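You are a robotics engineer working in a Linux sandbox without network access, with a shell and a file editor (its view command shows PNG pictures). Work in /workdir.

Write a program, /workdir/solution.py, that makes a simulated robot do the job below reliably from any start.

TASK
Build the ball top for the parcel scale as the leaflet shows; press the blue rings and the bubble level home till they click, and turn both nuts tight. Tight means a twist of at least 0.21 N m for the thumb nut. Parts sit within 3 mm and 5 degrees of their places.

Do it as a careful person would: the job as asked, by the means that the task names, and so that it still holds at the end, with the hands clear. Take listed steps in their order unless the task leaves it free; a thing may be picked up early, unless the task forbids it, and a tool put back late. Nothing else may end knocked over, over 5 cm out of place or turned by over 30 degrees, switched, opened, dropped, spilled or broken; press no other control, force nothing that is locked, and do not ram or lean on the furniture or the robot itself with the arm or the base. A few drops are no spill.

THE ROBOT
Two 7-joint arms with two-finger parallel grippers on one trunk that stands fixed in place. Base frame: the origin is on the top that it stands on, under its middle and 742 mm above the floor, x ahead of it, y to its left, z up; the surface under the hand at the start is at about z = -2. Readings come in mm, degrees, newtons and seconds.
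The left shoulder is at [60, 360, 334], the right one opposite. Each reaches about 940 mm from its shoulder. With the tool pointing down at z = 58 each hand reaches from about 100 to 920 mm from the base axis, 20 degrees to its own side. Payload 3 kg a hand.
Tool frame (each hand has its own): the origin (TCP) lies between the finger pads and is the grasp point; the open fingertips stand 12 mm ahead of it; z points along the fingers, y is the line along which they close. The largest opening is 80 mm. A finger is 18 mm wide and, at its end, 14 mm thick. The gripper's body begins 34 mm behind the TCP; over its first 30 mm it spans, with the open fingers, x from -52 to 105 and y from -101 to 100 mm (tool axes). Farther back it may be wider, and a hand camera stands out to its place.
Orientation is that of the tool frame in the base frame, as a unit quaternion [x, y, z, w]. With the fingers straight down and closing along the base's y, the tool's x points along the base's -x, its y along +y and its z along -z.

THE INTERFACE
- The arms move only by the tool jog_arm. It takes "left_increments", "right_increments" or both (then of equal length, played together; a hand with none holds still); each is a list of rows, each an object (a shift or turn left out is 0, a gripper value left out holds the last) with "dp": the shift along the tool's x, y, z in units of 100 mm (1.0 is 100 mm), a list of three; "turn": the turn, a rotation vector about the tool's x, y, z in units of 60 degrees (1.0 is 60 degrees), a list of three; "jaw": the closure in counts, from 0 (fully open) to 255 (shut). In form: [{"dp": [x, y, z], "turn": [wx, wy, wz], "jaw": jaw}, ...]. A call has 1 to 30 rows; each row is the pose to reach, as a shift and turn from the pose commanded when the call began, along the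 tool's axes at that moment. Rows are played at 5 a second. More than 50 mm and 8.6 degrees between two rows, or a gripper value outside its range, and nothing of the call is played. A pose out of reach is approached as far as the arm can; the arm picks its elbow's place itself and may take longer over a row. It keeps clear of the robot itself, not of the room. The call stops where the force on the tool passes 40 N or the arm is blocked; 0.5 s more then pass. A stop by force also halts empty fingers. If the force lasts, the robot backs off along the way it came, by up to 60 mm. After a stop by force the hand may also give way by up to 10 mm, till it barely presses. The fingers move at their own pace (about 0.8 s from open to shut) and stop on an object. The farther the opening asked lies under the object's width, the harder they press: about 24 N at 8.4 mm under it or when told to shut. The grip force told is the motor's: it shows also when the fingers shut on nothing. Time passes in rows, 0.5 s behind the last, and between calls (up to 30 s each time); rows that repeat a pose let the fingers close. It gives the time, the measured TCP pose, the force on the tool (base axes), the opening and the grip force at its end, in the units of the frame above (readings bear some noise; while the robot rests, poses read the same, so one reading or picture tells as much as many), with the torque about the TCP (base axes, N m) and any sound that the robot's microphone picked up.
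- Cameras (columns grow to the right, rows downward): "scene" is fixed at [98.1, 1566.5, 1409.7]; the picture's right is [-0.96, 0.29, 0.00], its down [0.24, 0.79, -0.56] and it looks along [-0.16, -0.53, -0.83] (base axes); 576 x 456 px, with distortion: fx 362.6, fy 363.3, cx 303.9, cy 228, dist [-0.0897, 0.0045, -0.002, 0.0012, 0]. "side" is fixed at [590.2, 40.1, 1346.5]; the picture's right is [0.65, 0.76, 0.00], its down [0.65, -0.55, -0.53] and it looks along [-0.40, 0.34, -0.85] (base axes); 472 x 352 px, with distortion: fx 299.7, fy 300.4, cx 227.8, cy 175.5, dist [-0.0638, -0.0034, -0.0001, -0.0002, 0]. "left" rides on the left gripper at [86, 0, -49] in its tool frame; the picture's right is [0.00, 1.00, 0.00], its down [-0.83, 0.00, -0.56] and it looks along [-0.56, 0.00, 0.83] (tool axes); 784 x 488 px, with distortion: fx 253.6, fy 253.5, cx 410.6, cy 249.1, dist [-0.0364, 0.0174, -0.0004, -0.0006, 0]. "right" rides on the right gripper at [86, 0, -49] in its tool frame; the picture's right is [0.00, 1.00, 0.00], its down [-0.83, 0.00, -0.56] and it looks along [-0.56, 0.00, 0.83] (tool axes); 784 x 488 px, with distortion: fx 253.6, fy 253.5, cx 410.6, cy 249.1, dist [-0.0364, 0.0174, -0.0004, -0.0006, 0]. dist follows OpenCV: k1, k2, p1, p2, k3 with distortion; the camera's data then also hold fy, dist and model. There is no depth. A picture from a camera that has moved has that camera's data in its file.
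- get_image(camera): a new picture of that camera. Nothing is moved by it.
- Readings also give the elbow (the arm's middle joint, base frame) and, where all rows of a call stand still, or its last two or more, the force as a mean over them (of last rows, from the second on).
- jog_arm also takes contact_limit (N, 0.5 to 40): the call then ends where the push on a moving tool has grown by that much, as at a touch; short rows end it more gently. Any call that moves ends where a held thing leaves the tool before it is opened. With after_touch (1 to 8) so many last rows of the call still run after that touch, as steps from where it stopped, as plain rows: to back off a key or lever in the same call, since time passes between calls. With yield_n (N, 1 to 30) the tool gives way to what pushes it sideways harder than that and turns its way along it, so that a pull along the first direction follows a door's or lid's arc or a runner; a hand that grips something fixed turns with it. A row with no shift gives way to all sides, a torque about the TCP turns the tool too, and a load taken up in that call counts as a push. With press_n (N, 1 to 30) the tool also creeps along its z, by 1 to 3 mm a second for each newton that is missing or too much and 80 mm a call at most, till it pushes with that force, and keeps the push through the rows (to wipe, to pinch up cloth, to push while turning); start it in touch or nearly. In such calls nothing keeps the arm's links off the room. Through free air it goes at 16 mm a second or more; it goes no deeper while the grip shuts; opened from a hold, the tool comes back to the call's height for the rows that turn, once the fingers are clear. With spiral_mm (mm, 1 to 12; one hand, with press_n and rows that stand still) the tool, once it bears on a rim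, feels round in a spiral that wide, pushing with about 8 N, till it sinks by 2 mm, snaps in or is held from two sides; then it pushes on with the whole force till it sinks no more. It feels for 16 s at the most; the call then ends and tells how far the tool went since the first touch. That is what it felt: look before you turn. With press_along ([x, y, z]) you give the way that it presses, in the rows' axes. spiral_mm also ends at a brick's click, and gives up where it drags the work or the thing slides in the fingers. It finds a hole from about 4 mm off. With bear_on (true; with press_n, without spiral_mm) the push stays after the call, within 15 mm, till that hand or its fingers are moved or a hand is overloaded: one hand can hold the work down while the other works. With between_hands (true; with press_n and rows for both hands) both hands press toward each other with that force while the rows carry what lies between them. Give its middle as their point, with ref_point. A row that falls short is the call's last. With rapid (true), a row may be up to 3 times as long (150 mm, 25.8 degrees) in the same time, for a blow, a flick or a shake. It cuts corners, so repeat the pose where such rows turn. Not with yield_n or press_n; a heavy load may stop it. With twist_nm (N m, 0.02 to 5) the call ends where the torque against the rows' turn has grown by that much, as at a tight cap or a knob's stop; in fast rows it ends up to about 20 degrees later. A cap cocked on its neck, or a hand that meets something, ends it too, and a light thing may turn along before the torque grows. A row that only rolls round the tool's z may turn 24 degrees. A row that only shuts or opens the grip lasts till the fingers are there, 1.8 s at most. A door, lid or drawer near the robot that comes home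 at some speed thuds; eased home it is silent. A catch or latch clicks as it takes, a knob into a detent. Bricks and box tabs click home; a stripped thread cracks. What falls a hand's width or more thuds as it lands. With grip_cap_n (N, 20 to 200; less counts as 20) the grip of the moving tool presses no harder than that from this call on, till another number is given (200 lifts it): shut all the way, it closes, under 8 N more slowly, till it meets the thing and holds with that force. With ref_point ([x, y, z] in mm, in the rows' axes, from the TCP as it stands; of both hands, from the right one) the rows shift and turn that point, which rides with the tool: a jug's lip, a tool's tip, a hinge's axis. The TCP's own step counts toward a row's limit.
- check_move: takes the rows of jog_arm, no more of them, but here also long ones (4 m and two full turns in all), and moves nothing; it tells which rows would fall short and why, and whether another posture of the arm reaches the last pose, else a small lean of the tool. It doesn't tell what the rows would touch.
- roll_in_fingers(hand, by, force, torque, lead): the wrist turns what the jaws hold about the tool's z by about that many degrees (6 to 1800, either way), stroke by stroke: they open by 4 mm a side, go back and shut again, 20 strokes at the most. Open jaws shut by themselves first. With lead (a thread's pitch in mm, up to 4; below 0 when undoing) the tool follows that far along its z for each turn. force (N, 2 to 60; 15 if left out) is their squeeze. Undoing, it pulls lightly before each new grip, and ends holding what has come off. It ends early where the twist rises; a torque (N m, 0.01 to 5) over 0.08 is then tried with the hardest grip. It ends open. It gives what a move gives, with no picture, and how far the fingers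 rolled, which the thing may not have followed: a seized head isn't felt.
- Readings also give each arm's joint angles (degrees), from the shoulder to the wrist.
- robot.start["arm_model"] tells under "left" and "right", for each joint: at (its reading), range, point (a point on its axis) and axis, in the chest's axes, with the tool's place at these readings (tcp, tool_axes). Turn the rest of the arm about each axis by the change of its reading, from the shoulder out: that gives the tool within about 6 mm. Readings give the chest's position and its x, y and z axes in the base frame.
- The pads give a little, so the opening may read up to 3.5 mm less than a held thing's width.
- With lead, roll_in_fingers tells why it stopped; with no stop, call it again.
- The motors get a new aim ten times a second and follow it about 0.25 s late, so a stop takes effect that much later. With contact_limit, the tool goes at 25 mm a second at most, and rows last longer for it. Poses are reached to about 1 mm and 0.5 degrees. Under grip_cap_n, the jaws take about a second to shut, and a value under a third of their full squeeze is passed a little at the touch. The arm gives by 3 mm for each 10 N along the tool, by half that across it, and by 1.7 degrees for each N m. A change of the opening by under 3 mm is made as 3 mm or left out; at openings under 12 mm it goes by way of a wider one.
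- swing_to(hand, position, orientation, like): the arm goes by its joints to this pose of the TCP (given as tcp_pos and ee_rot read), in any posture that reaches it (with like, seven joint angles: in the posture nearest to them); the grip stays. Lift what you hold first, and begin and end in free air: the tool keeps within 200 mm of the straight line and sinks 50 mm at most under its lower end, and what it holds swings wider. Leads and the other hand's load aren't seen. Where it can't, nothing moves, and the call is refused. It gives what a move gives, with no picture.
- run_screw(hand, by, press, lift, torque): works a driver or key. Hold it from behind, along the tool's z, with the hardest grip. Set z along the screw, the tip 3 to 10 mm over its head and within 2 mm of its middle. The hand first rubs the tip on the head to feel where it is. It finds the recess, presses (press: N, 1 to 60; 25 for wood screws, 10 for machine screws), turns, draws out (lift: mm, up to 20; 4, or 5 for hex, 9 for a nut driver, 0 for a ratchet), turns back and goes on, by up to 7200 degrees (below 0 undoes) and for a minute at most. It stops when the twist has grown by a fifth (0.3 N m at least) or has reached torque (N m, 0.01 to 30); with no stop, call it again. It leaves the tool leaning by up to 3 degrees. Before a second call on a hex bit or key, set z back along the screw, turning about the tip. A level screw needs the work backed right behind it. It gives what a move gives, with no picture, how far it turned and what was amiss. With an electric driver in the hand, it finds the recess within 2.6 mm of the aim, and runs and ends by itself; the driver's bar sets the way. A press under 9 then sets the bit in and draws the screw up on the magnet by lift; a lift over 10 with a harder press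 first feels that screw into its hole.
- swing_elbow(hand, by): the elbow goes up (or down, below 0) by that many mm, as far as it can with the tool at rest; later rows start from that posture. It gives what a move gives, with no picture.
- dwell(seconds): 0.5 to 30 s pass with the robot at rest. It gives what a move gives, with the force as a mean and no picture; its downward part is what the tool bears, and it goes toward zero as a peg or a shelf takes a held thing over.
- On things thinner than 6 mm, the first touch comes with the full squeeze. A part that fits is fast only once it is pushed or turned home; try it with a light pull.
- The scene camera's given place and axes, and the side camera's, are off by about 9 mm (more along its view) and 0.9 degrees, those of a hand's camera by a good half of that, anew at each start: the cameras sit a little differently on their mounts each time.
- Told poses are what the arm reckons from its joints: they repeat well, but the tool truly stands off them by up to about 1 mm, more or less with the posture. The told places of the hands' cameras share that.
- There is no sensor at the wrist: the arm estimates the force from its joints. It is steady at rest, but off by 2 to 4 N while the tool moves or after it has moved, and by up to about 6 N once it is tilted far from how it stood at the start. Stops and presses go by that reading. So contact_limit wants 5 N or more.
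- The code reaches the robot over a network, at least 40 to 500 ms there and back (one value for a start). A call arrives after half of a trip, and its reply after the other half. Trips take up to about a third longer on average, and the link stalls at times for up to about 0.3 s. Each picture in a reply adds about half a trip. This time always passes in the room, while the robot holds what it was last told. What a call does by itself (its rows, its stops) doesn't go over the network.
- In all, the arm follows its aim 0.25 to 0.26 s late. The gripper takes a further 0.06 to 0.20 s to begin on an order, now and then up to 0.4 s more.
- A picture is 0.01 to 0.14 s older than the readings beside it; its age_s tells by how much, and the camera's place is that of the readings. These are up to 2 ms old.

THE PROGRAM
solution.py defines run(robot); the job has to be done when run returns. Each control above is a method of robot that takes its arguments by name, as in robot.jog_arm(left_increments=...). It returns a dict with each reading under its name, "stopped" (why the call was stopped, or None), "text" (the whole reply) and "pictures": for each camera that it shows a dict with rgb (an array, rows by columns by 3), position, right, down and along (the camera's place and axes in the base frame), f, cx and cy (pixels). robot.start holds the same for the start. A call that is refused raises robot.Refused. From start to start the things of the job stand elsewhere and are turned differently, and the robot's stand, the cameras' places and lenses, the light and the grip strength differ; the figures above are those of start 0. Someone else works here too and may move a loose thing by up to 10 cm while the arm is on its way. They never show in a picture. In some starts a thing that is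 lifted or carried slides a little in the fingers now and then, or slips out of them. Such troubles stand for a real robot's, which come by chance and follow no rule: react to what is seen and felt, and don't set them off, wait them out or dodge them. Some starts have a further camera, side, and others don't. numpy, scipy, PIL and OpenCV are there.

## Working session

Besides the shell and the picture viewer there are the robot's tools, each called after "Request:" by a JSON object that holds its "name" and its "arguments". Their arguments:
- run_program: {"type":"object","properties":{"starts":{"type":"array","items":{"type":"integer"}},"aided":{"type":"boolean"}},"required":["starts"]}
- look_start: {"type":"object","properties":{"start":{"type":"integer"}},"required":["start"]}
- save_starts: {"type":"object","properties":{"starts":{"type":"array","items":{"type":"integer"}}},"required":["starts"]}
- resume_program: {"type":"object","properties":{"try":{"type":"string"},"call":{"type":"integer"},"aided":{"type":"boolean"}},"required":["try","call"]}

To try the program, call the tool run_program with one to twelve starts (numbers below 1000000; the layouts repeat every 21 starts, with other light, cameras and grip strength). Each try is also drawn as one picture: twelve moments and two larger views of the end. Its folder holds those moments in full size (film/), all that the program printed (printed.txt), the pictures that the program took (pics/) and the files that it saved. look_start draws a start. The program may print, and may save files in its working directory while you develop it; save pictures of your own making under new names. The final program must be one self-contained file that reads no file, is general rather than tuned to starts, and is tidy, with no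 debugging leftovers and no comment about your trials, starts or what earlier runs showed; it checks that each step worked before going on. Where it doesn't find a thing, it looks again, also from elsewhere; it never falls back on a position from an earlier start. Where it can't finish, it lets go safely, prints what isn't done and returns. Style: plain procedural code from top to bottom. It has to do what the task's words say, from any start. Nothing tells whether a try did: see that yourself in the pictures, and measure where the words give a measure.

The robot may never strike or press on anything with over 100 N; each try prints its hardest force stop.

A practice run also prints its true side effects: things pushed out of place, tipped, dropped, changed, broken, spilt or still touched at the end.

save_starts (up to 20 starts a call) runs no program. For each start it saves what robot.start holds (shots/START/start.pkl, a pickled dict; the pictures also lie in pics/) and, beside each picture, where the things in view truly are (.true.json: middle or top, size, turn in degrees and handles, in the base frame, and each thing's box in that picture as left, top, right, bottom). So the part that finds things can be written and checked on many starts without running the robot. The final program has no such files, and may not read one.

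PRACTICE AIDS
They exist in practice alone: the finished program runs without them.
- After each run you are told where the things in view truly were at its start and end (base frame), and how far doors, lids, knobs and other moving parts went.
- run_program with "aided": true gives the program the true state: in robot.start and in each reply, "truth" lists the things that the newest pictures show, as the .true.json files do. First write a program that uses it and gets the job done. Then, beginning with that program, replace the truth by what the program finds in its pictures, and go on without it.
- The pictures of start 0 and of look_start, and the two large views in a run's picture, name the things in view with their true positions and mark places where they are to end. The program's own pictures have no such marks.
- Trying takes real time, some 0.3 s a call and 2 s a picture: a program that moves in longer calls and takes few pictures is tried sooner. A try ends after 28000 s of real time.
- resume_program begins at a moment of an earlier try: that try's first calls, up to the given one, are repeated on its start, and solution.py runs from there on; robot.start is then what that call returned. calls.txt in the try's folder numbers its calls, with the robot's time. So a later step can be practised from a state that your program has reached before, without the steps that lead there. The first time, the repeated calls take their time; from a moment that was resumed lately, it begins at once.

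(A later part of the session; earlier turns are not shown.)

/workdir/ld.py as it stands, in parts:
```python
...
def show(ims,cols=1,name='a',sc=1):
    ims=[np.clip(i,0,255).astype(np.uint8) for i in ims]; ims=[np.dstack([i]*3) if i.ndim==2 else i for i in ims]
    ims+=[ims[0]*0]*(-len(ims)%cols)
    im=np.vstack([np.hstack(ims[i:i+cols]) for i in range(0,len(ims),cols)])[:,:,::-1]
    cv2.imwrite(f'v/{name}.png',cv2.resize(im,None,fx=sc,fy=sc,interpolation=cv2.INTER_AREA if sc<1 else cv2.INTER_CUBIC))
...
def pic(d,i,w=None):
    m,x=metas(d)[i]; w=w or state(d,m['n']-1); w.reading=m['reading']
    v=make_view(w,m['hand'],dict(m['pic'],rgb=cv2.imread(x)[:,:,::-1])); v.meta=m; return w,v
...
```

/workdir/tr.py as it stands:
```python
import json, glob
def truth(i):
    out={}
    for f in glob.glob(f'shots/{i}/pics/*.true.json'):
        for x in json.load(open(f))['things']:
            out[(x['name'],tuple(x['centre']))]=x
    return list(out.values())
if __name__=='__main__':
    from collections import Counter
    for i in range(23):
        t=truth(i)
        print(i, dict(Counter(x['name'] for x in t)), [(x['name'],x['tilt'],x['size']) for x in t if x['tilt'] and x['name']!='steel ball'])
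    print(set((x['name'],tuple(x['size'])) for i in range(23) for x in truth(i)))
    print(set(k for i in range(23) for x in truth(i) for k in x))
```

```bash
cd /workdir && cat src/70_pick.py src/80_place.py
```

```text
# ---------------------------------------------------------------- picking up

def make_hold(kind, hand, pose, tool):
    """How a part at that pose lies in a hand at that pose."""
    return SimpleNamespace(kind=kind, hand=hand, offset=(pose[:3] - tool[0]) @ tool[1], axes=tool[1].T @ pose_axes(pose))


def held_pose(hold, tool):
    along = (tool[1] @ hold.axes)[:, 0]
    return np.array([*(tool[0] + tool[1] @ hold.offset), heading(along), -np.degrees(np.arcsin(along[2]))])


def tool_for(hold, base, yaw):
    """The tool's pose that has the held part upright with its base at that place."""
    axes = turn([0, 0, yaw]) @ hold.axes.T
    return base - axes @ hold.offset, axes


def tip_depth(axes):
    """How far the fingers' lowest corner lies under the TCP."""
    return FINGERTIP * abs(axes[2, 2]) + 9 * abs(axes[2, 0])


def base_height(w, hold):
    return held_pose(hold, pose_of(w, hold.hand))[2] - w.bench


def note_load(w, hold):
    kind = KINDS[hold.kind]
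    middles = np.arange(-100, 101, 10) if hold.kind == "bar" else [0]
    outline = np.vstack([circle((x, 0, z), kind.radius + 2, 8)[:, 0] for x in middles for z in (0, kind.height)])
    w.load[hold.hand] = hold.offset + outline @ hold.axes.T


def release_height(hold):
    """How low the part's base can be taken before it is seated or the fingertips meet something."""
    place, axes = tool_for(hold, np.zeros(3), 0)
    floor = {"ball": 42.0, "nut": 56.0}.get(hold.kind, PLATTER_TOP)
    return max(KINDS[hold.kind].seat, floor + 2 - place[2] + tip_depth(axes))


def plan_setting(w, hold, spot):
    """From which side to bring a held part to its spot, or None."""
    yaws = np.arange(0, 360, 180 if hold.kind == "bar" else 10)
    base = on_platter(w, spot, release_height(hold))
    places, axes = map(np.array, zip(*(tool_for(hold, base, w.platter[3] + yaw) for yaw in yaws)))
    off_middle = np.linalg.norm((places + axes @ CAMERA_IN_TOOL - w.platter[:3])[:, :2], axis=1)
    plan = best_pose(w, hold.hand, places, axes, (off_middle / 150) ** 2, KINDS[hold.kind].width + 9,
                     KINDS[hold.kind].entry + HOVER - release_height(hold), unwound=hold.kind == "nut")
    if plan:
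        plan.yaw = yaws[plan.index]
    return plan


def plan_grasp(w, part, hand, pitch):
    """The best way for a hand to grasp a part with that pitch, or None."""
    kind, bar, options = KINDS[part.kind], part.kind == "bar", []
    for yaw in part.pose[3] + np.arange(0, 360, 180 if bar else 10):
        axes = tool_axes(yaw, pitch)
        for slide in (0, 25, -25, 50, -50, 70, -70) if bar else (0,):
            for rise in (0, 3):
                offset = [slide, 0, kind.grip - FINGERTIP + tip_depth(axes) + rise]
                options.append((part.pose[:3] + turn([0, 0, yaw]) @ offset, axes, rise / 2 + abs(slide) / 12, yaw))
    places, axes, costs, yaws = map(np.array, zip(*options))
    plan = best_pose(w, hand, places, axes, costs, 2 * kind.radius + 12, LIFT, sideways=True)
    if not plan or plan.cost > 4:
        narrow = best_pose(w, hand, places, axes, costs + 1.5, 2 * kind.radius + 6, LIFT, sideways=True)
        plan = min(filter(None, (plan, narrow)), key=lambda option: option.cost, default=None)
    if plan:
        plan.yaw = yaws[plan.index] - part.pose[3]
        plan.hold = make_hold(part.kind, hand, np.array([*part.pose[:3], yaws[plan.index], 0]), (plan.place, plan.axes))
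    return plan


def choose_grasp(w, part, spot):
    """The best grasp of either hand; it is direct if the part can go to its spot without being put down first."""
    note_obstacles(w, but=part)
    best = None
    for hand in (w.main, OTHER[w.main]):
        for pitch in (0, 12, -12, 24, -24, -33, 36, 46, 56):
            extra = abs(pitch) / 3 + 6 * (hand != w.main)
            plan = None if best and best.cost < extra + 0.5 else plan_grasp(w, part, hand, pitch)
            if plan:
                setting = abs(pitch) <= KINDS[part.kind].lean and plan_setting(w, plan.hold, spot)
                plan.direct = bool(setting)
                plan.cost += extra + (max(setting.cost - 4, 0) if setting else 8)
                best = plan if not best or plan.cost < best.cost else best
    note_obstacles(w)
    return best


def use_hand(w, hand):
    """Gets the other arm out of the way, and measures this hand's camera mount on the platter if that's still due."""
    park(w, OTHER[hand])
    if not w.mount[hand][3:].any():
        set_opening(w, hand, 80)
        bearing = heading(w.platter[:3] - shoulder(hand))
        views = [look_at(w, hand, w.platter, height, bearing + yaw, 22) for height, yaw in ((330, 0), (240, -30), (240, 30))]
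        views = list(filter(None, views))
        if views:
            measure_mount(views)
            fit_platter(w, views, w.platter, (0.5, 0.5, 0.5, 0.1, 0.001), calibrate=True)


def spot_again(w, part, view):
    """The pose of a part in a close picture, or None if it isn't about where it was."""
    pose = part.pose
    if part.kind == "bar":
        pose = likeliest_shift("bar", [view], pose, shift_grid(5, 5, 0), 3)[0]
        pose, share = fit_part("bar", [view], pose, (3, 3, 1, 2, 0.01), (5, 3, 2))
        return pose if share > 0.6 else None
    score = part_score(w, part.kind, [view], make_chart(pose, 35, 1.25), pose[2])[22:35, 22:35].max()
    pose, fit = likeliest_shift(part.kind, [view], pose, shift_grid(7, 7, 0), 3)
    pose, share = fit_part(part.kind, [view], pose, (2, 2, 0.5, 0.01, 0.01), (2, 2))
    w.robot.note("   seen again", part.kind, round(score, 2), round(fit, 2), round(share, 2), pose[:3] - part.pose[:3])
    return pose if fit + score / 4 > 0.33 else None


def feel_down(w, hand, depth, speed=12.0):
    """Lowers the hand slowly; tells whether it went all the way without touching anything."""
    return shift_by(w, hand, -depth * UP, speed=speed, contact_limit=6)


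def grip(w, hand):
    play(w, hand, [{"jaw": 255}] * 2)
    return w.reading[hand + "_opening"]


def holding(w, hold):
    return abs(w.reading[hold.hand + "_opening"] - KINDS[hold.kind].width) < 4 and "left the tool" not in w.reading["text"]


def let_go(w, hand, opening):
    play(w, hand, [{"jaw": jaw_counts(opening)}] * 3)
    w.load[hand] = np.zeros((0, 3))


def withdraw(w, plan, place):
    """Takes the hand out from a place along its planned retreat."""
    for shift in plan.retreat[[1, -1] if plan.retreat[:, :2].any() else [-1]]:
        move(w, plan.hand, place + shift, speed=80)


def pick_up(w, part, grasp):
    """Looks at the part from close above, grasps it and lifts it; gives how it is held, or None."""
    hand = grasp.hand
    use_hand(w, hand)
    set_opening(w, hand, grasp.opening)
    pose = spot_again(w, part, take_picture(w, hand)) if swing(w, hand, grasp.joints) else None
    if pose is None:
        return None
    part.pose = pose
    place, axes = tool_for(grasp.hold, pose[:3], pose[3] + grasp.yaw)
    outline = place + hand_outline(grasp.opening) @ axes.T
    if grasp.retreat[:, :2].any():
        free = LIFT / 2 - 8
        move(w, hand, place + LIFT / 2 * UP, axes, speed=25, contact_limit=10)
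    else:
        free = (np.maximum(w.hand_maps[2][cells(outline)], 27) + w.bench - outline[:, 2]).max()
        free = min(free + 5, LIFT - 10)
        move(w, hand, place + (free + 8) * UP, axes, speed=80)
    if not w.reading["stopped"] and steer(w, hand, place + free * UP, axes, speed=30):
        feel_down(w, hand, pose_of(w, hand)[0][2] - place[2], speed=16)
    if np.linalg.norm(pose_of(w, hand)[0] - place) > 4.5:
        w.dead_ends[hand].append(grasp.joints)
    else:
        if w.reading["stopped"]:
            shift_by(w, hand, 1.5 * UP)
        grip(w, hand)
        hold = make_hold(part.kind, hand, pose + [0, 0, 0, grasp.yaw, 0], pose_of(w, hand))
        hold.offset[1] = 0
        if holding(w, hold):
            w.parts = [other for other in w.parts if other is not part]
            note_load(w, hold)
            note_obstacles(w)
            withdraw(w, grasp, place)
            return hold if holding(w, hold) else None
        let_go(w, hand, grasp.opening)
    withdraw(w, grasp, place)
    return None


def setting_hand(w, kind, spot):
    """The hand that can best set a part of that kind on its spot, or None."""
    for pitch in (0, 12, -12, 24, -24):
        for hand in (w.main, OTHER[w.main]) if abs(pitch) <= KINDS[kind].lean else ():
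            if plan_setting(w, make_hold(kind, hand, np.zeros(5), (KINDS[kind].grip * UP, tool_axes(0, pitch))), spot):
                return hand
    return None


def put_down(w, hold, taker):
    """Sets a held part on a free patch of the bench within easy reach of the taker; tells whether it did."""
    hand, kind = hold.hand, KINDS[hold.kind]
    spots = make_chart(w.platter, 400, 25).points.reshape(-1, 2)
    spots = spots[spots @ w.wall[0] > w.front]
    spots = np.c_[spots, np.full(len(spots), w.bench + 1)]
    tools = [tool_for(hold, spots, yaw) for yaw in range(0, 360, 30)]
    places, axes = np.vstack([tool[0] for tool in tools]), np.repeat([tool[1] for tool in tools], len(spots), 0)
    costs = 4.0 * (len(MARGINS) - hand_room(w, places, axes, w.load[hand], below=0)) ** 2
    costs += w.random.random(len(places)) + np.linalg.norm(places - w.aim[hand][0], axis=1) / 150
    costs += sum(((np.linalg.norm(places - shoulder(each), axis=1) - 540) / 130) ** 2 for each in (hand, taker))
    plan = best_pose(w, hand, places, axes, np.where(costs < 30, costs, np.inf), kind.width + 9, LIFT)
    if not plan or not swing(w, hand, plan.joints):
        return False
    move(w, hand, plan.place + 15 * UP, plan.axes, speed=80)
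    feel_down(w, hand, 20)
    if not holding(w, hold):
        return False
    pose = held_pose(hold, pose_of(w, hand))
    w.parts.append(SimpleNamespace(kind=hold.kind, pose=np.array([*pose[:2], w.bench, pose[3], 0]), score=2, misses=0))
    let_go(w, hand, kind.width + 9)
    withdraw(w, plan, plan.place)
    note_obstacles(w)
    return True


# ---------------------------------------------------------------- setting in

def see_held(w, hold, view):
    """Measures anew how the part lies in the fingers, where it may have slid or tilted, and masks it in the picture.

    A ball's outline is too faint to tell its distance, so it is only looked for across the line of sight.
    """
    expected, ball, best, best_fit = held_pose(hold, view.tool), hold.kind == "ball", None, 0.2
    shifts = shift_grid(8, 0.5, 8) @ turn([0, 0, expected[3]]).T
    if ball:
        shifts = shift_grid(0, 0, 5)[:, 2:] * unit(np.cross(view.tool[0] - camera_pose(view)[0], view.tool[1][:, 1]))
    for tilt in (0,) if ball else (0, 4, -4, 9, -9, 15, -15, 22, -22, 30, -30):
        pose = expected + [0, 0, 0, 0, tilt]
        pose[:3] += (pose_axes(expected) - pose_axes(pose)) @ UP * (KINDS[hold.kind].grip - 6)
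        pose, fit = likeliest_shift(hold.kind, [view], pose, shifts, 3)
        if fit - 0.04 * (tilt != 0) > best_fit:
            best, best_fit = pose, fit - 0.04 * (tilt != 0)
    if best is not None:
        spread = (2, 1, 2, 0.3 if hold.kind == "bar" else 0.01, 0.5 if best[4] == expected[4] else 3)
        pose = best if ball else fit_part(hold.kind, [view], best, spread, (3, 2))[0]
        w.robot.note("   held", hold.kind, round(best_fit, 2), (pose - expected)[:3] @ pose_axes(expected), (pose - expected)[3:])
        vars(hold).update(vars(make_hold(hold.kind, hold.hand, pose, view.tool)))
        note_load(w, hold)
    corners = project(view, view.tool[0] + w.load[hold.hand] @ view.tool[1].T).clip(-2000, 3000)
    cv2.fillConvexPoly(view.clear, cv2.convexHull(np.rint(corners).astype(np.int32)), 0)


def track_platter(w, views):
    """Measures the platter's pose anew, also if someone has moved it; gives how far it has moved, or None."""
    pose, share = fit_platter(w, views, w.platter, (3, 3, 1, 2, 0.001))
    w.robot.note("   platter", round(share, 2), pose[:4] - w.platter[:4])
    if share < (0.4 if np.abs(pose[:4] - w.platter[:4]).max() < 2 else 0.55):
        pose = spot_platter(w, views[0], 0.6, 3)
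        if pose is None:
            return None
    moved = np.abs(pose[:4] - w.platter[:4]).max()
    w.platter, w.bench = pose, pose[2] - PLATTER_TOP
    if moved > 3:
        note_obstacles(w)
    return moved


def bring_over(w, hold, spot):
    """Carries a part to just above its spot and lines it up by eye; tells whether that worked."""
    hand, entry = hold.hand, KINDS[hold.kind].entry
    for _ in range(3):
        plan, upright = plan_setting(w, hold, spot), hold.axes[:, 2]
        if not plan or not swing(w, hand, plan.joints):
            return False
        for go, height in ((move, 18), (steer, 10), (steer, 4)):
            if height > 4:
                view = take_picture(w, hand)
                see_held(w, hold, view)
                moved = track_platter(w, [view])
                if moved is None:
                    return False
                if moved > 8 or upright @ hold.axes[:, 2] < 0.995:
                    break
            place, axes = tool_for(hold, on_platter(w, spot, entry + height), w.platter[3] + plan.yaw)
            if not go(w, hand, place, axes, speed=3 * height + 10) or not holding(w, hold):
                return False
        else:
            w.robot.note("   off", (held_pose(hold, pose_of(w, hand))[:3] - on_platter(w, spot, entry)) @ pose_axes(held_pose(hold, pose_of(w, hand))))
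            return True
    return False


def press(w, hand, force, **options):
    play(w, hand, [{}] * 8, press_n=force, press_along=(-UP @ w.aim[hand][1]).tolist(), **options)


def lower(w, hold, lowest):
    """Lowers a held part, on past passing touches, till its base is that low or it rests; gives how low it got."""
    for _ in range(4):
        before = base_height(w, hold)
        if before < lowest + 1 or feel_down(w, hold.hand, before - lowest) or base_height(w, hold) > before - 1.5:
            break
    w.robot.note("   base", round(base_height(w, hold), 1))
    return base_height(w, hold)


def insert(w, hold):
    """Lowers a lined-up part into its place, feeling for the way in if it catches; tells whether it went in."""
    lowest = release_height(hold)
    inside = max(KINDS[hold.kind].entry - 4.5, lowest + 2)
    if lower(w, hold, lowest) > inside and holding(w, hold):
        press(w, hold.hand, 6, spiral_mm=3)
        if hold.kind == "nut":
            return "it sank" in w.reading["text"]
        lower(w, hold, lowest)
    return holding(w, hold) and base_height(w, hold) < inside


def press_home(w, hand, kind, spot):
    """Presses on a ring or the level with the fingertips; tells whether it clicked."""
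    axes = tool_axes(heading(-w.aim[hand][1][:, 0]))
    top = on_platter(w, spot, KINDS[kind].seat + KINDS[kind].height + FINGERTIP)
    move(w, hand, top + 16 * UP, axes, speed=60)
    set_opening(w, hand, 25 if kind == "ring" else 0)
    steer(w, hand, top + 8 * UP, axes, speed=30)
    feel_down(w, hand, 12, speed=8)
    for force in (20, 30):
        if not w.clicked:
            press(w, hand, force)
    w.robot.note("   fingertips", w.clicked, pose_of(w, hand)[0] - top)
    move(w, hand, top + HOVER * UP, axes, speed=100)
    return w.clicked


def roll_room(w, hand):
    """How far the tool can roll about its axis from here, backward and forward."""
    (place, axes), room = w.aim[hand], []
    for way in (-1, 1):
        joints, angle = joints_of(w, hand), 0
        while angle < 360:
            rolled = axes @ turn([0, 0, way * (angle + 10)])
            joints, reached = solve_joints(hand, joints, place, rolled, 4)
            spare = np.minimum(joints - JOINT_RANGE[0], JOINT_RANGE[1] - joints)[0]
            if (not reached or (spare < [3, 3, 3, 2, 3, 3, 20]).any()
                    or arm_gap(w, hand, joints, joints_of(w, OTHER[hand]), JOG_MARGIN) < 7
                    or hand_room(w, place[None], rolled[None], hand_outline(NUT_OPENING)[FINGER_POINTS:]) < 2):
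                break
            angle += 10
        room.append(angle)
    return room


def roll(w, hand, angle, step=22.0, sink=0.0, **options):
    """Rolls the tool about its axis, clockwise from above, by a step a row."""
    count = min(int(abs(angle) / step) + 1, 30)
    return play(w, hand, [{"dp": [0, 0, sink * k / count / 100], "turn": [0, 0, angle * k / count / 60]}
                          for k in range(1, count + 1)], **options)


def start_thread(w, hold, angle):
    """Turns a nut about its own axis, however it lies in the fingers, with a light push."""
    turns = np.linspace(0, -angle * hold.axes[:, 2], int(angle / 8) + 2)[1:]
    shifts = [hold.offset - turn(vector) @ hold.offset - hold.axes[:, 2] for vector in turns]
    play(w, hold.hand, [{"dp": (shift / 100).tolist(), "turn": (vector / 60).tolist()}
                        for shift, vector in zip(shifts, turns)], twist_nm=0.4)


def stroke(w, hand, angle, step, limit):
    """Grips the nut, turns it and lets go; tells whether it resisted with the limit or let the fingers slip."""
    grip(w, hand)
    roll(w, hand, angle, step, twist_nm=limit)
    resisted, loaded = "torque grew" in w.reading["text"], w.reading[hand + "_moment"][2]
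    set_opening(w, hand, NUT_OPENING)
    w.robot.note("   stroke", angle, resisted, round(loaded - w.reading[hand + "_moment"][2], 2))
    return resisted or abs(loaded - w.reading[hand + "_moment"][2]) > 1.2 * TIGHT


def tighten(w, hold):
    """Runs a nut down its stud stroke by stroke till it is tight; tells whether it is."""
    hand, start = hold.hand, held_pose(hold, pose_of(w, hold.hand))[:3] + KINDS["nut"].grip * UP
    turned = min(roll_room(w, hand)[1], 160)
    start_thread(w, hold, turned)
    set_opening(w, hand, NUT_OPENING)
    while turned < 11 * 360:
        move(w, hand, start - min(turned / 360 + 1, 6.5) * UP, tool_axes(heading(-w.aim[hand][1][:, 0])))
        roll(w, hand, -(roll_room(w, hand)[0] // 30 * 30 or 20))
        angle = max(roll_room(w, hand)[1], 20)
        if stroke(w, hand, angle, 22, 1.4 * TIGHT) and turned > 3.5 * 360:
            roll(w, hand, -min(roll_room(w, hand)[0], 60))
            if stroke(w, hand, 30, 3, 1.7 * TIGHT):
                return True
        turned += angle
    return False


def in_place(w, kind, spot, views):
    """Whether the pictures show a part of that kind on its spot."""
    pose = seat_pose(w, kind, spot)
    if kind in ("ball", "ring"):
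        score = 2 * part_score(w, kind, views, make_chart(pose, 30, 1.25), pose[2])[20:29, 20:29].max()
    else:
        score = likeliest_shift(kind, views, pose, shift_grid(2, 2, 0), 3)[1]
    w.robot.note("   check", kind, spot, round(score, 2))
    return score > 0.42


def set_in(w, hold, spot):
    """Puts a held part in its place, makes it fast and lets go; tells whether that felt and looks right."""
    hand, kind, w.clicked = hold.hand, KINDS[hold.kind], False
    if not bring_over(w, hold, spot):
        return False
    if not insert(w, hold):
        shift_by(w, hand, (kind.entry + HOVER - base_height(w, hold)) * UP, speed=50)
        return False
    w.robot.note("   in", (held_pose(hold, pose_of(w, hand))[:3] - on_platter(w, spot, 0)) @ pose_axes(held_pose(hold, pose_of(w, hand))))
    if hold.kind in CLICKING and not w.clicked:
        press(w, hand, 26)
    fast = hold.kind != "nut" or tighten(w, hold)
    let_go(w, hand, kind.width + 9)
    shift_by(w, hand, (kind.entry + HOVER - base_height(w, hold)) * UP, speed=100)
    view = take_picture(w, hand)
    track_platter(w, [view])
    there = in_place(w, hold.kind, spot, [view])
    if hold.kind in CLICKING:
        return w.clicked or there and press_home(w, hand, hold.kind, spot)
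    return there and fast
```

```bash
cd /workdir && cat src/90_run.py sol_dev.py log.py ld.py sm.py lg.sh at.sh t20.py ed.py sims.sh
```

```text
# ---------------------------------------------------------------- the job

def new_world(robot):
    w = SimpleNamespace(robot=robot, reading=robot.start, bench=-4.0, random=np.random.default_rng(0),
                        mount={hand: np.zeros(6) for hand in SIDE}, load={hand: np.zeros((0, 3)) for hand in SIDE},
                        clicked=False, built=[], parts=[], rejects=[], tall=np.zeros(MAP_SHAPE, np.float32))
    w.aim = {hand: pose_of(w, hand) for hand in SIDE}
    w.dead_ends = {hand: [] for hand in SIDE}
    w.bracket = {hand: told_bracket(w, hand) for hand in SIDE}
    return w


def take_stock(w):
    """Surveys the bench, and takes the platter and the parts out of the room's map, since they will move."""
    list_parts(w, survey(w), w.platter, 540)
    points = map_points()
    w.front = min(pose[:2] @ w.wall[0] for pose in [w.platter] + [part.pose for part in w.parts])
    covered = np.any([platter_footprint(w, points, 10)] + [footprint(p.kind, p.pose, points, 8) for p in w.parts], 0)
    w.room[((w.room < 3.5) | covered) & (w.tall == 0) & (w.room < WALL_HEIGHT)] = 0
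    count, labels = cv2.connectedComponents(np.uint8(w.room > 0))
    sizes = np.bincount(labels[grow(np.uint8(covered), 9) == 0], minlength=count)
    w.room[(sizes[labels] < 4) & (w.room < 45)] = 0
    note_obstacles(w)


def look_about(w, middle, reach=200.0):
    """Finds the platter and the loose parts round a place anew; gives the pictures."""
    hand, bearing = w.main, heading(middle[:3] - shoulder(w.main))
    use_hand(w, hand)
    set_opening(w, hand, 80)
    views = [look_at(w, hand, middle, 290, bearing + yaw, slant)
             for yaw, slant in ((0, 4), (-70, 22), (-25, 26), (25, 26), (70, 22))]
    views = list(filter(None, views))
    if views:
        track_platter(w, views)
        list_parts(w, views, middle, reach)
        note_obstacles(w)
    w.robot.note("   looked about", len(views), [(p.kind, *p.pose[:2].round().tolist(), round(float(p.score), 2)) for p in w.parts if np.abs(p.pose[:2] - middle[:2]).max() < reach])
    return views


def choose_part(w, kind, spot):
    """The loose part of a kind that is easiest to get, with its grasp; None if there is none."""
    best = None
    for part in sorted((part for part in w.parts if part.kind == kind), key=lambda part: -part.score):
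        grasp = None if best and best.cost < 5 else choose_grasp(w, part, spot)
        if grasp:
            grasp.part, grasp.cost = part, grasp.cost + 6 * part.misses
            best = grasp if not best or grasp.cost < best.cost else best
    return best


def search_bench(w):
    """Finds the platter and all the loose parts anew."""
    use_hand(w, w.main)
    set_opening(w, w.main, 80)
    views = look_closely(w)
    if views:
        track_platter(w, views[3:] + views[:3])
        list_parts(w, views, w.platter, 680)
        note_obstacles(w)
    w.robot.note("   looked everywhere", len(views), [(p.kind, *p.pose[:2].round().tolist(), round(float(p.score), 2)) for p in w.parts])


def build_step(w, kind, spot):
    w.dead_ends = {hand: [] for hand in SIDE}
    for _ in range(8):
        grasp = choose_part(w, kind, spot)
        if not grasp:
            search_bench(w)
            grasp = choose_part(w, kind, spot)
        if not grasp:
            raise Unfinished(f"no {kind} is in sight and in reach")
        w.robot.note("STEP", kind, spot, grasp.part.pose[:3], grasp.hand, round(grasp.cost, 1), grasp.direct, grasp.opening, "pitch", round(np.degrees(np.arcsin(grasp.axes[2, 0]))))
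        hold = pick_up(w, grasp.part, grasp)
        grasp.part.misses += 1
        if hold and grasp.direct and set_in(w, hold, spot):
            return
        if hold and holding(w, hold):
            taker = setting_hand(w, kind, spot) or w.main
            if any(holding(w, hold) and put_down(w, hold, taker) for _ in range(3)):
                if grasp.direct:
                    look_about(w, w.platter)
                continue
            if holding(w, hold):
                raise Unfinished(f"there is no way on with the {kind}")
        w.robot.note("FAILED")
        w.load[grasp.hand] = np.zeros((0, 3))
        look_about(w, pose_of(w, grasp.hand)[0])
    raise Unfinished(f"the {kind} wouldn't go in")


def build(w):
    for kind in KINDS:
        for spot in KINDS[kind].spots:
            if not any(part.kind == kind and part.spot == spot for part in w.built):
                w.robot.save(w)
                build_step(w, kind, spot)
                w.built.append(SimpleNamespace(kind=kind, spot=spot))


def stand_clear(w):
    """Sets down what a hand still holds, right where it is, and takes the arms away."""
    for hand in SIDE:
        if len(w.load[hand]):
            place = w.aim[hand][0]
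            feel_down(w, hand, place[2] - w.bench)
            let_go(w, hand, w.reading[hand + "_opening"] + 9)
            move(w, hand, place, speed=80)
        park(w, hand)


def run(robot):
    w = new_world(robot)
    try:
        take_stock(w)
        build(w)
        print("The ball top is built.")
    except (Unfinished, robot.Refused) as reason:
        lacking = {kind: len(KINDS[kind].spots) - sum(part.kind == kind for part in w.built) for kind in KINDS}
        print(f"Not finished: {reason}. Not fitted:", ", ".join(f"{n} x {kind}" for kind, n in lacking.items() if n))
    stand_clear(w)
import sys,os; sys.path.insert(0,'/workdir')
import main
from log import Log,restore
def run(robot):
    robot=Log(robot)
    if robot.start['time']>5:
        f=open('/workdir/resume.txt').read().strip(); robot.n=int(f.split('state')[-1][:-2])+(robot.start is not robot._r.start)
        main.told_bracket=lambda w,h:None; main.take_stock=lambda w:(restore(w,f),main.note_obstacles(w))
    main.run(robot)
"""dev: logging proxy round the robot; saves views with readings"""
import numpy as np, pickle, time
np.set_printoptions(precision=1,suppress=True,linewidth=200)
class Log:
    def __init__(s,robot):
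        s._r=robot; s.Refused=robot.Refused; s.start=robot.start
        if 'left_tcp_pos' not in s.start: s.start=robot.dwell(seconds=.5)
        s.last=s.start; s.f=open('log.txt','w'); s.n=0; s.t0=time.time(); s.meta=[]
    def note(s,*a): print(*a,file=s.f,flush=True)
    def save(s,w):
        import zlib
        d={k:v for k,v in w.__dict__.items() if k not in('robot','hand_maps','arm_map')}; d['reading']={k:v for k,v in w.reading.items() if k!='pictures'}
        open(f'state{s.n}.z','wb').write(zlib.compress(pickle.dumps(d),1)); s.note('saved',s.n)
    def __getattr__(s,name):
        def call(**kw):
            s.n+=1
            h=kw.get('hand') or kw.get('camera') or ('left' if 'left_increments' in kw else 'right')
            try: r=getattr(s._r,name)(**kw)
            except s.Refused as e: s.n-=1; s.note(s.n,name,h,'REFUSED',e,np.array(kw.get('position',0)),np.array(kw.get('like',0))); raise
            if name=='get_image':
                p=r['pictures'][h]
                s.meta.append(dict(n=s.n,hand=h,pic={k:v for k,v in p.items() if k!='rgb'},reading={k:v for k,v in s.last.items() if k.startswith(('left_','right_'))},truth=r.get('truth')))
                pickle.dump(s.meta,open('meta.pkl','wb')); s.note(s.n,'pic',len(s.meta)-1,h)
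            elif h+'_tcp_pos' in r:
                s.last=r
                extra=[l.replace('the commanded pose','cp').replace('the force on the tool','F')[:110] for l in r['text'].split('\n') if not l.startswith(('left_','right_','chest','time','head','left joints','right joints','stops so far'))]
                s.note(s.n,f"{r['time']:.0f}s/{time.time()-s.t0:.0f}",name[:5],h[0],*[f'{k[:5]}={v}' for k,v in kw.items() if isinstance(v,(int,float))],np.array(r[h+'_tcp_pos']),'F',np.array(r[h+'_wrist_force']).round().astype(int),'Mz',r[h+'_moment'][2],'op',r[h+'_opening'],'q',np.round(r[h+'_joint angles']).astype(int),
                       ('dq %.0f'%np.abs(np.array(kw['like'])-r[h+'_joint angles']).max()) if 'like' in kw else '',*extra)
            return r
        return call
def restore(w,f,keep=('reading',)):
    import zlib
    w.__dict__.update({k:v for k,v in pickle.loads(zlib.decompress(open(f,'rb').read())).items() if k not in keep})
"""dev: load a run's views"""
import pickle,glob,cv2,numpy as np,time,sys
from main import *
from tr import truth
import main
_s=pickle.load(open('/workdir/shots/0/start.pkl','rb')); _b={h:told_bracket(SimpleNamespace(reading=_s),h) for h in SIDE}; _tb=main.told_bracket
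main.told_bracket=lambda w,h: _tb(w,h) if h in (w.reading.get('pictures') or {}) else _b[h]
np.set_printoptions(precision=2,suppress=True,linewidth=170)
def load(d,count=None):
    meta=pickle.load(open(d+'/meta.pkl','rb'))[:count]
    f=sorted(glob.glob(d+'/pics/*left.png')+glob.glob(d+'/pics/*right.png'),key=lambda s:int(s.split('/')[-1].split('_')[0])); f=[x for x in f if '/000_' not in x]
    w=new_world(SimpleNamespace(start=meta[0]['reading'])); views=[]
    for m,x in zip(meta,f):
        w.reading=m['reading']; h=m['hand']
        v=make_view(w,h,dict(m['pic'],rgb=cv2.imread(x)[:,:,::-1])); v.meta=m; v.file=x; views.append(v)
    return w,views
def show(ims,cols=1,name='a',sc=1):
    ims=[np.clip(i,0,255).astype(np.uint8) for i in ims]; ims=[np.dstack([i]*3) if i.ndim==2 else i for i in ims]
    ims+=[ims[0]*0]*(-len(ims)%cols)
    im=np.vstack([np.hstack(ims[i:i+cols]) for i in range(0,len(ims),cols)])[:,:,::-1]
    cv2.imwrite(f'v/{name}.png',cv2.resize(im,None,fx=sc,fy=sc,interpolation=cv2.INTER_AREA if sc<1 else cv2.INTER_CUBIC))
def ready(d):
    w,V=load(d)
    for v in V:
        w.platter=spot_platter(w,v)
        if w.platter is not None: break
    w.platter=fit_platter(w,V,w.platter,(20,20,20,20,.001),calibrate=True)[0]; w.bench=w.platter[2]-30
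    return w,V
def hcol(H): return cv2.applyColorMap(np.clip(np.sqrt(np.maximum(H,0))*13,0,255).astype(np.uint8),cv2.COLORMAP_TURBO)[...,::-1]*(H>0)[...,None]
def roomim(w,H=None,step=2,u=(-300,520),v=750):
    H=w.room if H is None else H
    U,Vv=np.meshgrid(np.arange(u[1],u[0],-step),np.arange(v,-v,-step),indexing='ij')
    P=w.platter[:2]+np.stack([U,Vv],-1)@turn([0,0,w.ahead])[:2,:2].T
    im=hcol(H)
    if 0:
        L=np.zeros(MAP_SHAPE,bool); L[cells(w.dbg[1])]=1; im[L&(H<=0)]=70
    return np.ascontiguousarray(im[cells(P)])
def world(d,fresh=False):
    "the state after the survey, cached"
    import os
    w,V=load(d,34); n=[i for i,v in enumerate(V) if camera_pose(v)[0][2]<300]; V=V[:n[0]] if n else V; w.reading=V[-1].meta["reading"]
    hi=[v for v in V if camera_pose(v)[0][2]>450]; low=[v for v in V if camera_pose(v)[0][2]<=450]; f=d+'/world.pkl'
    if os.path.exists(f) and not fresh:
        s=pickle.load(open(f,'rb')); w.mount['left'][:]=s.pop('m'); w.__dict__.update(s)
        for v in V: mask_robot(v); mask_tall_things(w,v)
    else:
        measure_mount(V[:1])
        for v in V:
            w.platter=spot_platter(w,v)
            if w.platter is not None: break
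        w.ahead=(w.platter[3]+60)%90-60; w.main='left'
        w.platter=fit_platter(w,hi,w.platter,(20,20,20,20,.001),calibrate=True)[0]; print(d,'high',w.platter,w.mount['left'])
        measure_room(w,V); print('    all',w.platter,w.mount['left'],'tall',w.tall.max())
        pickle.dump(dict(m=w.mount['left'],**{k:getattr(w,k) for k in 'platter ahead main bench room tall wall'.split()}),open(f,'wb'))
    return w,low,hi
def state(d,n=None):
    import zlib
    ns=sorted(int(f.split('state')[-1][:-2]) for f in glob.glob(d+'/state*.z')); k=max(x for x in ns if n is None or x<=n)
    s=pickle.loads(zlib.decompress(open(f'{d}/state{k}.z','rb').read())); w=new_world(SimpleNamespace(start=s['reading'],note=lambda *a:None)); w.__dict__.update(s); return w
_meta={}
def metas(d):
    if d not in _meta:
        f=sorted(glob.glob(d+'/pics/*left.png')+glob.glob(d+'/pics/*right.png'),key=lambda s:int(s.split('/')[-1].split('_')[0])); f=[x for x in f if '/000_' not in x]
        _meta[d]=list(zip(pickle.load(open(d+'/meta.pkl','rb')),f))
    return _meta[d]
def pic(d,i,w=None):
    m,x=metas(d)[i]; w=w or state(d,m['n']-1); w.reading=m['reading']
    v=make_view(w,m['hand'],dict(m['pic'],rgb=cv2.imread(x)[:,:,::-1])); v.meta=m; return w,v
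def overlay(v,pts,sc=1,col=(255,0,0),im=None):
    if im is None: im=cv2.resize(np.clip(v.rgb*(.6+.4*v.clear[...,None]),0,255).astype(np.uint8),None,fx=sc,fy=sc,interpolation=cv2.INTER_CUBIC)
    for p in (project(v,pts)+.5)*sc-.5:
        if abs(p).max()<1e4: cv2.circle(im,tuple(np.rint(p*16).astype(int)),16,col,-1,cv2.LINE_AA,4)
    return im
def events(d):
    "(picture index, kind, spot, following note) for the pictures of the steps"
    L=open(d+'/log.txt').read().split('\n'); kind=None
    for i,l in enumerate(L):
        if l.startswith('STEP'): kind=l.split()[1]; spot=eval(l[l.index('('):l.index(')')+1])
        if ' pic ' in l and kind: yield int(l.split()[2]),kind,spot,(L[i+1].split()+[''])[0]
"""sm.py NNN... : one-glance summary of runs"""
import sys,glob,re,numpy as np
for a in sys.argv[1:]:
  for d in sorted(glob.glob(f'runs/{a}*')):
    o=[]; st=[]
    for l in open(d+'/log.txt'):
        t=l.split(); n=t[0]
        if n=='STEP': m=re.search(r'\] (\w)\w+ ([\d.]+) (\w+) \S+ pitch (\S+)',l); o.append('|'+t[1][:2]+('R' if m[1]=='r' else '')+(m[4] if m[4]!='0' else '')+('~' if m[3]=='False' else ''))
        elif n=='FAILED': o.append(f' FAIL@{last}')
        elif n=='check': o.append(f'({t[-1]})' if float(t[-1])<.6 else '')
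        elif n=='looked': o.append(' look'+t[1][0])
        elif n=='fingertips': o.append(' tips'+t[1][0])
        elif n=='stroke':
            st.append(int(t[1]))
            if t[2]=='True' or abs(float(t[3]))>.25: o.append(f' {sum(st)}:{t[2][0]}{t[3]}')
        elif n=='held':
            v=np.array(re.findall(r'-?[\d.]+',l)[1:],float)
            if np.abs(v).max()>2: o.append(f' held{v.round().astype(int)}')
        elif n.isdigit():
            last=n
            if 'left the tool' in l: o.append(f' SLIP@{n}')
            if 'thud' in l: o.append(f' THUD@{n}')
            if 'spira=' in l: o.append('s')
            if 'out of reach' in l: o.append(f' SHORT@{n}')
            if 'passed' in l or 'blocked' in l: o.append(f' HIT@{n}')
        elif n not in('saved','platter','seen','off','in','base'): o.append(' '+' '.join(t[:3]))
        if n=='STEP': st=[]
    print(d[5:],re.sub(' +',' ',''.join(o)))
#!/bin/sh
# lg.sh run [from-pattern]: compact log
sed -n "/${2:-STEP}/,\$p" runs/$1/log.txt | grep -v "^saved" | sed -e 's/ q \[[^]]*\]//' -e 's/np.float64//' -e 's/  */ /g' -e 's/stopped in row \([0-9]*\) ([a-z]* hand):/STOP\1/' -e 's/F changed by as much.*/touch/' -e 's/(the readings are.*//' -e 's/the left tool went since the first touch/went/' -e 's/jog_a //' -e 's/\[ /[/g' -e 's/ \]/]/g'| cut -c1-190
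#!/bin/sh
# at.sh run from to: compact log between two call numbers
sh lg.sh $1 "^$2 " | sed "/^$3 /q" | sed -e 's/ Mz [^ ]*//' -e 's/s\/[0-9]* / /' | cut -c1-${4:-150}
from ld import *
import os
d=sys.argv[1]; ims=[]
for i in map(int,sys.argv[2:]):
    w,v=pic(d,i); ims.append(cv2.resize(v.rgb[200:460,280:540],None,fx=1.3,fy=1.3,interpolation=cv2.INTER_CUBIC))
    t=v.meta['truth']
    print(i,v.tool[0],[(x['name'][-4:],x['centre'],x['tilt']) for x in t if np.linalg.norm(np.array(x['centre'][:2])-v.tool[0][:2])<float(os.environ.get('R',40))] if t else None)
show(ims,min(len(ims),4))
def sub(f,a,b):
    import glob
    f=glob.glob('src/'+f+'*')[0] if f[0].isdigit() else f
    s=open(f).read(); assert s.count(a)==1,(f,s.count(a),a); open(f,'w').write(s.replace(a,b))
def fun(f,name,text):
    "replace a whole function"
    import glob,re
    f=glob.glob('src/'+f+'*')[0]; s=open(f).read(); m=re.search(r'^def '+name+r'\(.*?(?=^\n\n\S|\Z)',s,re.S|re.M); assert m,name
    open(f,'w').write(s[:m.start()]+text.lstrip('\n')+s[m.end():] if text else s[:m.start()-2]+s[m.end():])
#!/bin/bash
# sims.sh run... : dry runs on two processors
sh build.sh; printf 'runs/%s\n' "$@" | OMP_NUM_THREADS=1 OPENBLAS_NUM_THREADS=1 timeout 570 xargs -P2 -n1 python sim.py 2>&1
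```

```bash
cd /workdir && ls runs && python sm.py 01[5-9] 02 2>&1 | cut -c1-900
```

```text
003_start7
005_start1
006_start1
007_start1
008_start1
009_start1
010_start1
011_start1
012_start5
012_start8
013_start0
013_start1
013_start10
013_start11
013_start2
013_start26
013_start29
013_start3
013_start4
013_start48
013_start7
013_start9
014_start48
014_start5
014_start8
014_start9
015_start1
015_start2
016_start1
017_start1
018_start1
019_start1
020_start1
021_start1
021_start2
022_start2
022_start3
023_start3
024_start3
025_start12
025_start13
025_start3
025_start8
Traceback (most recent call last):
  File "/workdir/sm.py", line 8, in <module>
    if n=='STEP': m=re.search(r'\] (\w)\w+ ([\d.]+) (\w+) \S+ pitch (\S+)',l); o.append('|'+t[1][:2]+('R' if m[1]=='r' else '')+(m[4] if m[4]!='0' else '')+('~' if m[3]=='False' else ''))
                                                                                                             ~^^^
TypeError: 'NoneType' object is not subscriptable
```

```bash
cd /workdir && sh lg.sh 025_start12 "STEP bar" | head -40; sh lg.sh 025_start8 "STEP bar" | head -32
```

```text
STEP bar (0, 70) [569.3 741.1 -4.3] left 1.8 True 32.0 pitch 0
374 648s/757 l [330.1 588.2 91.2] F [3 1 0] Mz -0.19 op 31.5 
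375 650s/758 swing l [569.4 740.9 97.8] F [1 1 1] Mz -0.25 op 31.5 dq 0
376 pic 93 left
377 652s/760 l [569.4 741.8 48.3] F [3 0 1] Mz -0.19 op 31.5 
378 654s/760 l [569.5 741.1 39.8] F [1 0 -2] Mz -0.15 op 31.5 
379 656s/762 l conta=6 [569.4 741.3 17.6] F [3 1 0] Mz 0.11 op 31.5 
380 657s/763 l [569.3 741.2 17.6] F [3 0 1] Mz -0.04 op 19.5 
381 660s/765 l [569.1 741.2 98.] F [1 0 -1] Mz -0.14 op 19.5 
382 662s/767 swing l [460.8 563.7 134.8] F [0 0 -1] Mz -0.18 op 19.5 dq 2
383 pic 94 left
 held bar 0.28 [0.7 0. -0.2] [-0. 0.]
 platter 0.83 [0.2 0.7 0.1 0.1]
384 664s/770 l [462. 564.8 102.7] F [2 1 -1] Mz -0.13 op 19.5 
385 pic 95 left
 held bar 0.3 [0.4 0. -0.] [0. 0.]
 platter 0.79 [0.2 -0.3 0.2 0.]
386 666s/773 l [461.1 564.8 95.2] F [1 -1 -2] Mz -0.09 op 19.5 
387 667s/774 l [461.7 564.9 89.5] F [1 -1 -1] Mz -0.02 op 19.5 
 off [0. 0.1 4.4]
388 669s/776 l conta=6 [461.8 564.7 83.8] F [1 -3 0] Mz -0.04 op 19.5 STOP5 touch
389 671s/779 l conta=6 [461.9 564.8 73.7] F [-2 -3 4] Mz 0.1 op 19.5 STOP7 touch
390 672s/781 l conta=6 [462. 564.8 73.7] F [0 -1 2] Mz 0.0 op 19.5 STOP3 touch
 base 55.6
 in [0.1 0.4 55.6]
391 674s/783 l [461.3 565.4 73.4] F [2 1 2] Mz -0.12 op 28.6 
392 675s/784 l [461.4 565. 135.1] F [3 0 2] Mz -0.15 op 28.6 
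393 pic 96 left
 platter 0.8 [-0.2 0.2 -0.2 -0.1]
 check bar (0, 70) 0.29
FAILED
394 677s/786 l [461.6 565.1 134.8] F [3 0 2] Mz -0.14 op 79.7 
395 681s/788 swing l [497.8 584.2 208.3] F [1 1 0] Mz -0.07 op 79.7 dq 3
396 pic 97 left
397 684s/790 swing l [435.7 589.4 231.6] F [1 0 -2] Mz -0.14 op 79.7 dq 5
398 pic 98 left
399 686s/792 swing l [405.4 563. 237.5] F [3 0 2] Mz -0.02 op 79.7 dq 2
400 pic 99 left
401 689s/794 swing l [427.4 521.3 237.2] F [3 -1 2] Mz -0.03 op 79.7 dq 0
402 pic 100 left
STEP bar (0, 70) [471.7 245.3 -9.7] left 17.9 True 32.0 pitch 12
420 667s/785 l [242.2 112.3 88.6] F [-1 -3 1] Mz -0.07 op 32.1 
421 670s/786 swing l [460.8 196.1 93.8] F [-1 -1 2] Mz 0.05 op 32.1 dq 1
422 pic 100 left
423 672s/788 l [460.4 196.3 44.1] F [-1 0 3] Mz 0.09 op 32.1 
424 673s/789 l [460.1 197.2 37.] F [0 -1 4] Mz 0.1 op 32.1 
425 675s/790 l conta=6 [460.1 196.4 18.2] F [-1 0 3] Mz 0.02 op 32.1 STOP8 touch
426 676s/790 l [460.6 196.7 19.9] F [-1 0 2] Mz -0.03 op 32.1 
427 677s/791 l [460.5 196.8 19.9] F [-1 0 2] Mz -0.02 op 19.6 
428 679s/793 l [460.4 196.3 93.9] F [-2 -1 0] Mz -0.04 op 19.6 
429 682s/796 swing l [262.8 -27. 137.8] F [0 0 0] Mz 0.02 op 19.6 dq 8
430 pic 101 left
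 held bar 0.38 [0.1 0.4 0.2] [-0. -0.1]
 platter 0.92 [-0. -0.4 0.3 -0.1]
431 684s/798 l [263.2 -27.2 105.8] F [-2 -1 1] Mz -0.02 op 19.6 
432 pic 102 left
 held bar 0.38 [0.3 0. -0.2] [-0. 0.]
 platter 0.9 [0.1 -0.2 0. 0.]
433 685s/801 l [262.1 -27.1 97.4] F [-2 -2 1] Mz -0.02 op 19.6 
434 686s/802 l [262.9 -27.2 92.5] F [-1 -2 1] Mz -0.04 op 19.6 
 off [0. 0.5 4.9]
435 690s/805 l conta=6 [263.2 -27.8 50.3] F [-1 -1 2] Mz -0.01 op 19.6 
 base 29.6
 in [0.5 -0.1 29.6]
436 692s/806 l [263.2 -27.8 50.3] F [-1 -1 2] Mz -0.04 op 28.6 
437 693s/807 l [262.8 -27.2 137.3] F [0 -2 1] Mz -0.1 op 28.6 
438 pic 103 left
 platter 0.96 [0. 0. -0.1 -0.]
 check bar (0, 70) 0.59
STEP nut (-90, 70) [279.3 -158.9 -9.8] left 0.2 True 41.0 pitch 0
439 695s/810 l [262.8 -27.4 137.] F [0 -2 1] Mz -0.09 op 41.6 
440 697s/811 swing l [279.7 -158.8 87.6] F [-2 0 2] Mz 0.0 op 41.6 dq 1
```

```bash
cd /workdir && cat > t30.py <<'E'
from ld import *
d='runs/025_start12'
ims=[]
for i in (95,96,98,100):
    w,v=pic(d,i); ims.append(v.rgb)
    t=v.meta['truth']
    print(i,v.tool[0],[{k:x[k] for k in x if k in('name','centre','tilt','yaw','turn')} for x in t if 'bar' in x['name'] or 'platter' in x['name']])
show(ims,2)
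E
python t30.py; grep -n "^38[89] \|^390 " runs/025_start12/log.txt; python sm.py 02 2>&1 | cut -c1-700
```

```text
95 [461.88 564.4  102.64] [{'name': 'ball top platter', 'centre': [392.0, 577.0, 30.0], 'yaw': -100.0, 'tilt': 0}, {'name': 'stop bar', 'centre': [462.0, 565.0, 94.0], 'yaw': -100.0, 'tilt': 0}]
96 [461.29 565.25 134.76] [{'name': 'ball top platter', 'centre': [392.0, 577.0, 30.0], 'yaw': -100.0, 'tilt': 0}, {'name': 'stop bar', 'centre': [461.0, 565.0, 65.0], 'yaw': -100.0, 'tilt': 0}]
98 [435.86 589.63 231.38] [{'name': 'ball top platter', 'centre': [392.0, 577.0, 30.0], 'yaw': -100.0, 'tilt': 0}, {'name': 'stop bar', 'centre': [461.0, 565.0, 65.0], 'yaw': -100.0, 'tilt': 0}]
100 [426.85 521.37 237.13] [{'name': 'ball top platter', 'centre': [392.0, 577.0, 30.0], 'yaw': -100.0, 'tilt': 0}, {'name': 'stop bar', 'centre': [461.0, 565.0, 65.0], 'yaw': -100.0, 'tilt': 0}]
596:388 669s/776 jog_a l conta=6 [461.8 564.7  83.8] F [ 1 -3  0] Mz -0.04 op 19.5 q [ -29   13    1  147   -1   20 -126]  stopped in row 5 (left hand): F changed by as much as was asked; cp now lies on the row's line, as far along a
597:389 671s/779 jog_a l conta=6 [461.9 564.8  73.7] F [-2 -3  4] Mz 0.1 op 19.5 q [ -28   15    1  146   -2   18 -126]  stopped in row 7 (left hand): F changed by as much as was asked; cp now lies on the row's line, as far along a
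598:390 672s/781 jog_a l conta=6 [462.  564.8  73.7] F [ 0 -1  2] Mz 0.0 op 19.5 q [ -29   15    1  146   -2   18 -126]  stopped in row 3 (left hand): F changed by as much as was asked; cp now lies on the row's line, as far along a
020_start1 |ri pressed True 33.0|ri-12 pressed True 29.2|ri pressed True 29.9|ri12 FAIL@348 looka|ri12 FAIL@368 looka|ri12 FAIL@391 looka|ri12 FAIL@414 looka
Traceback (most recent call last):
  File "/workdir/sm.py", line 10, in <module>
    elif n=='check': o.append(f'({t[-1]})' if float(t[-1])<.6 else '')
                                              ~~~~~^^^^^^^
ValueError: could not convert string to float: '20)'
```

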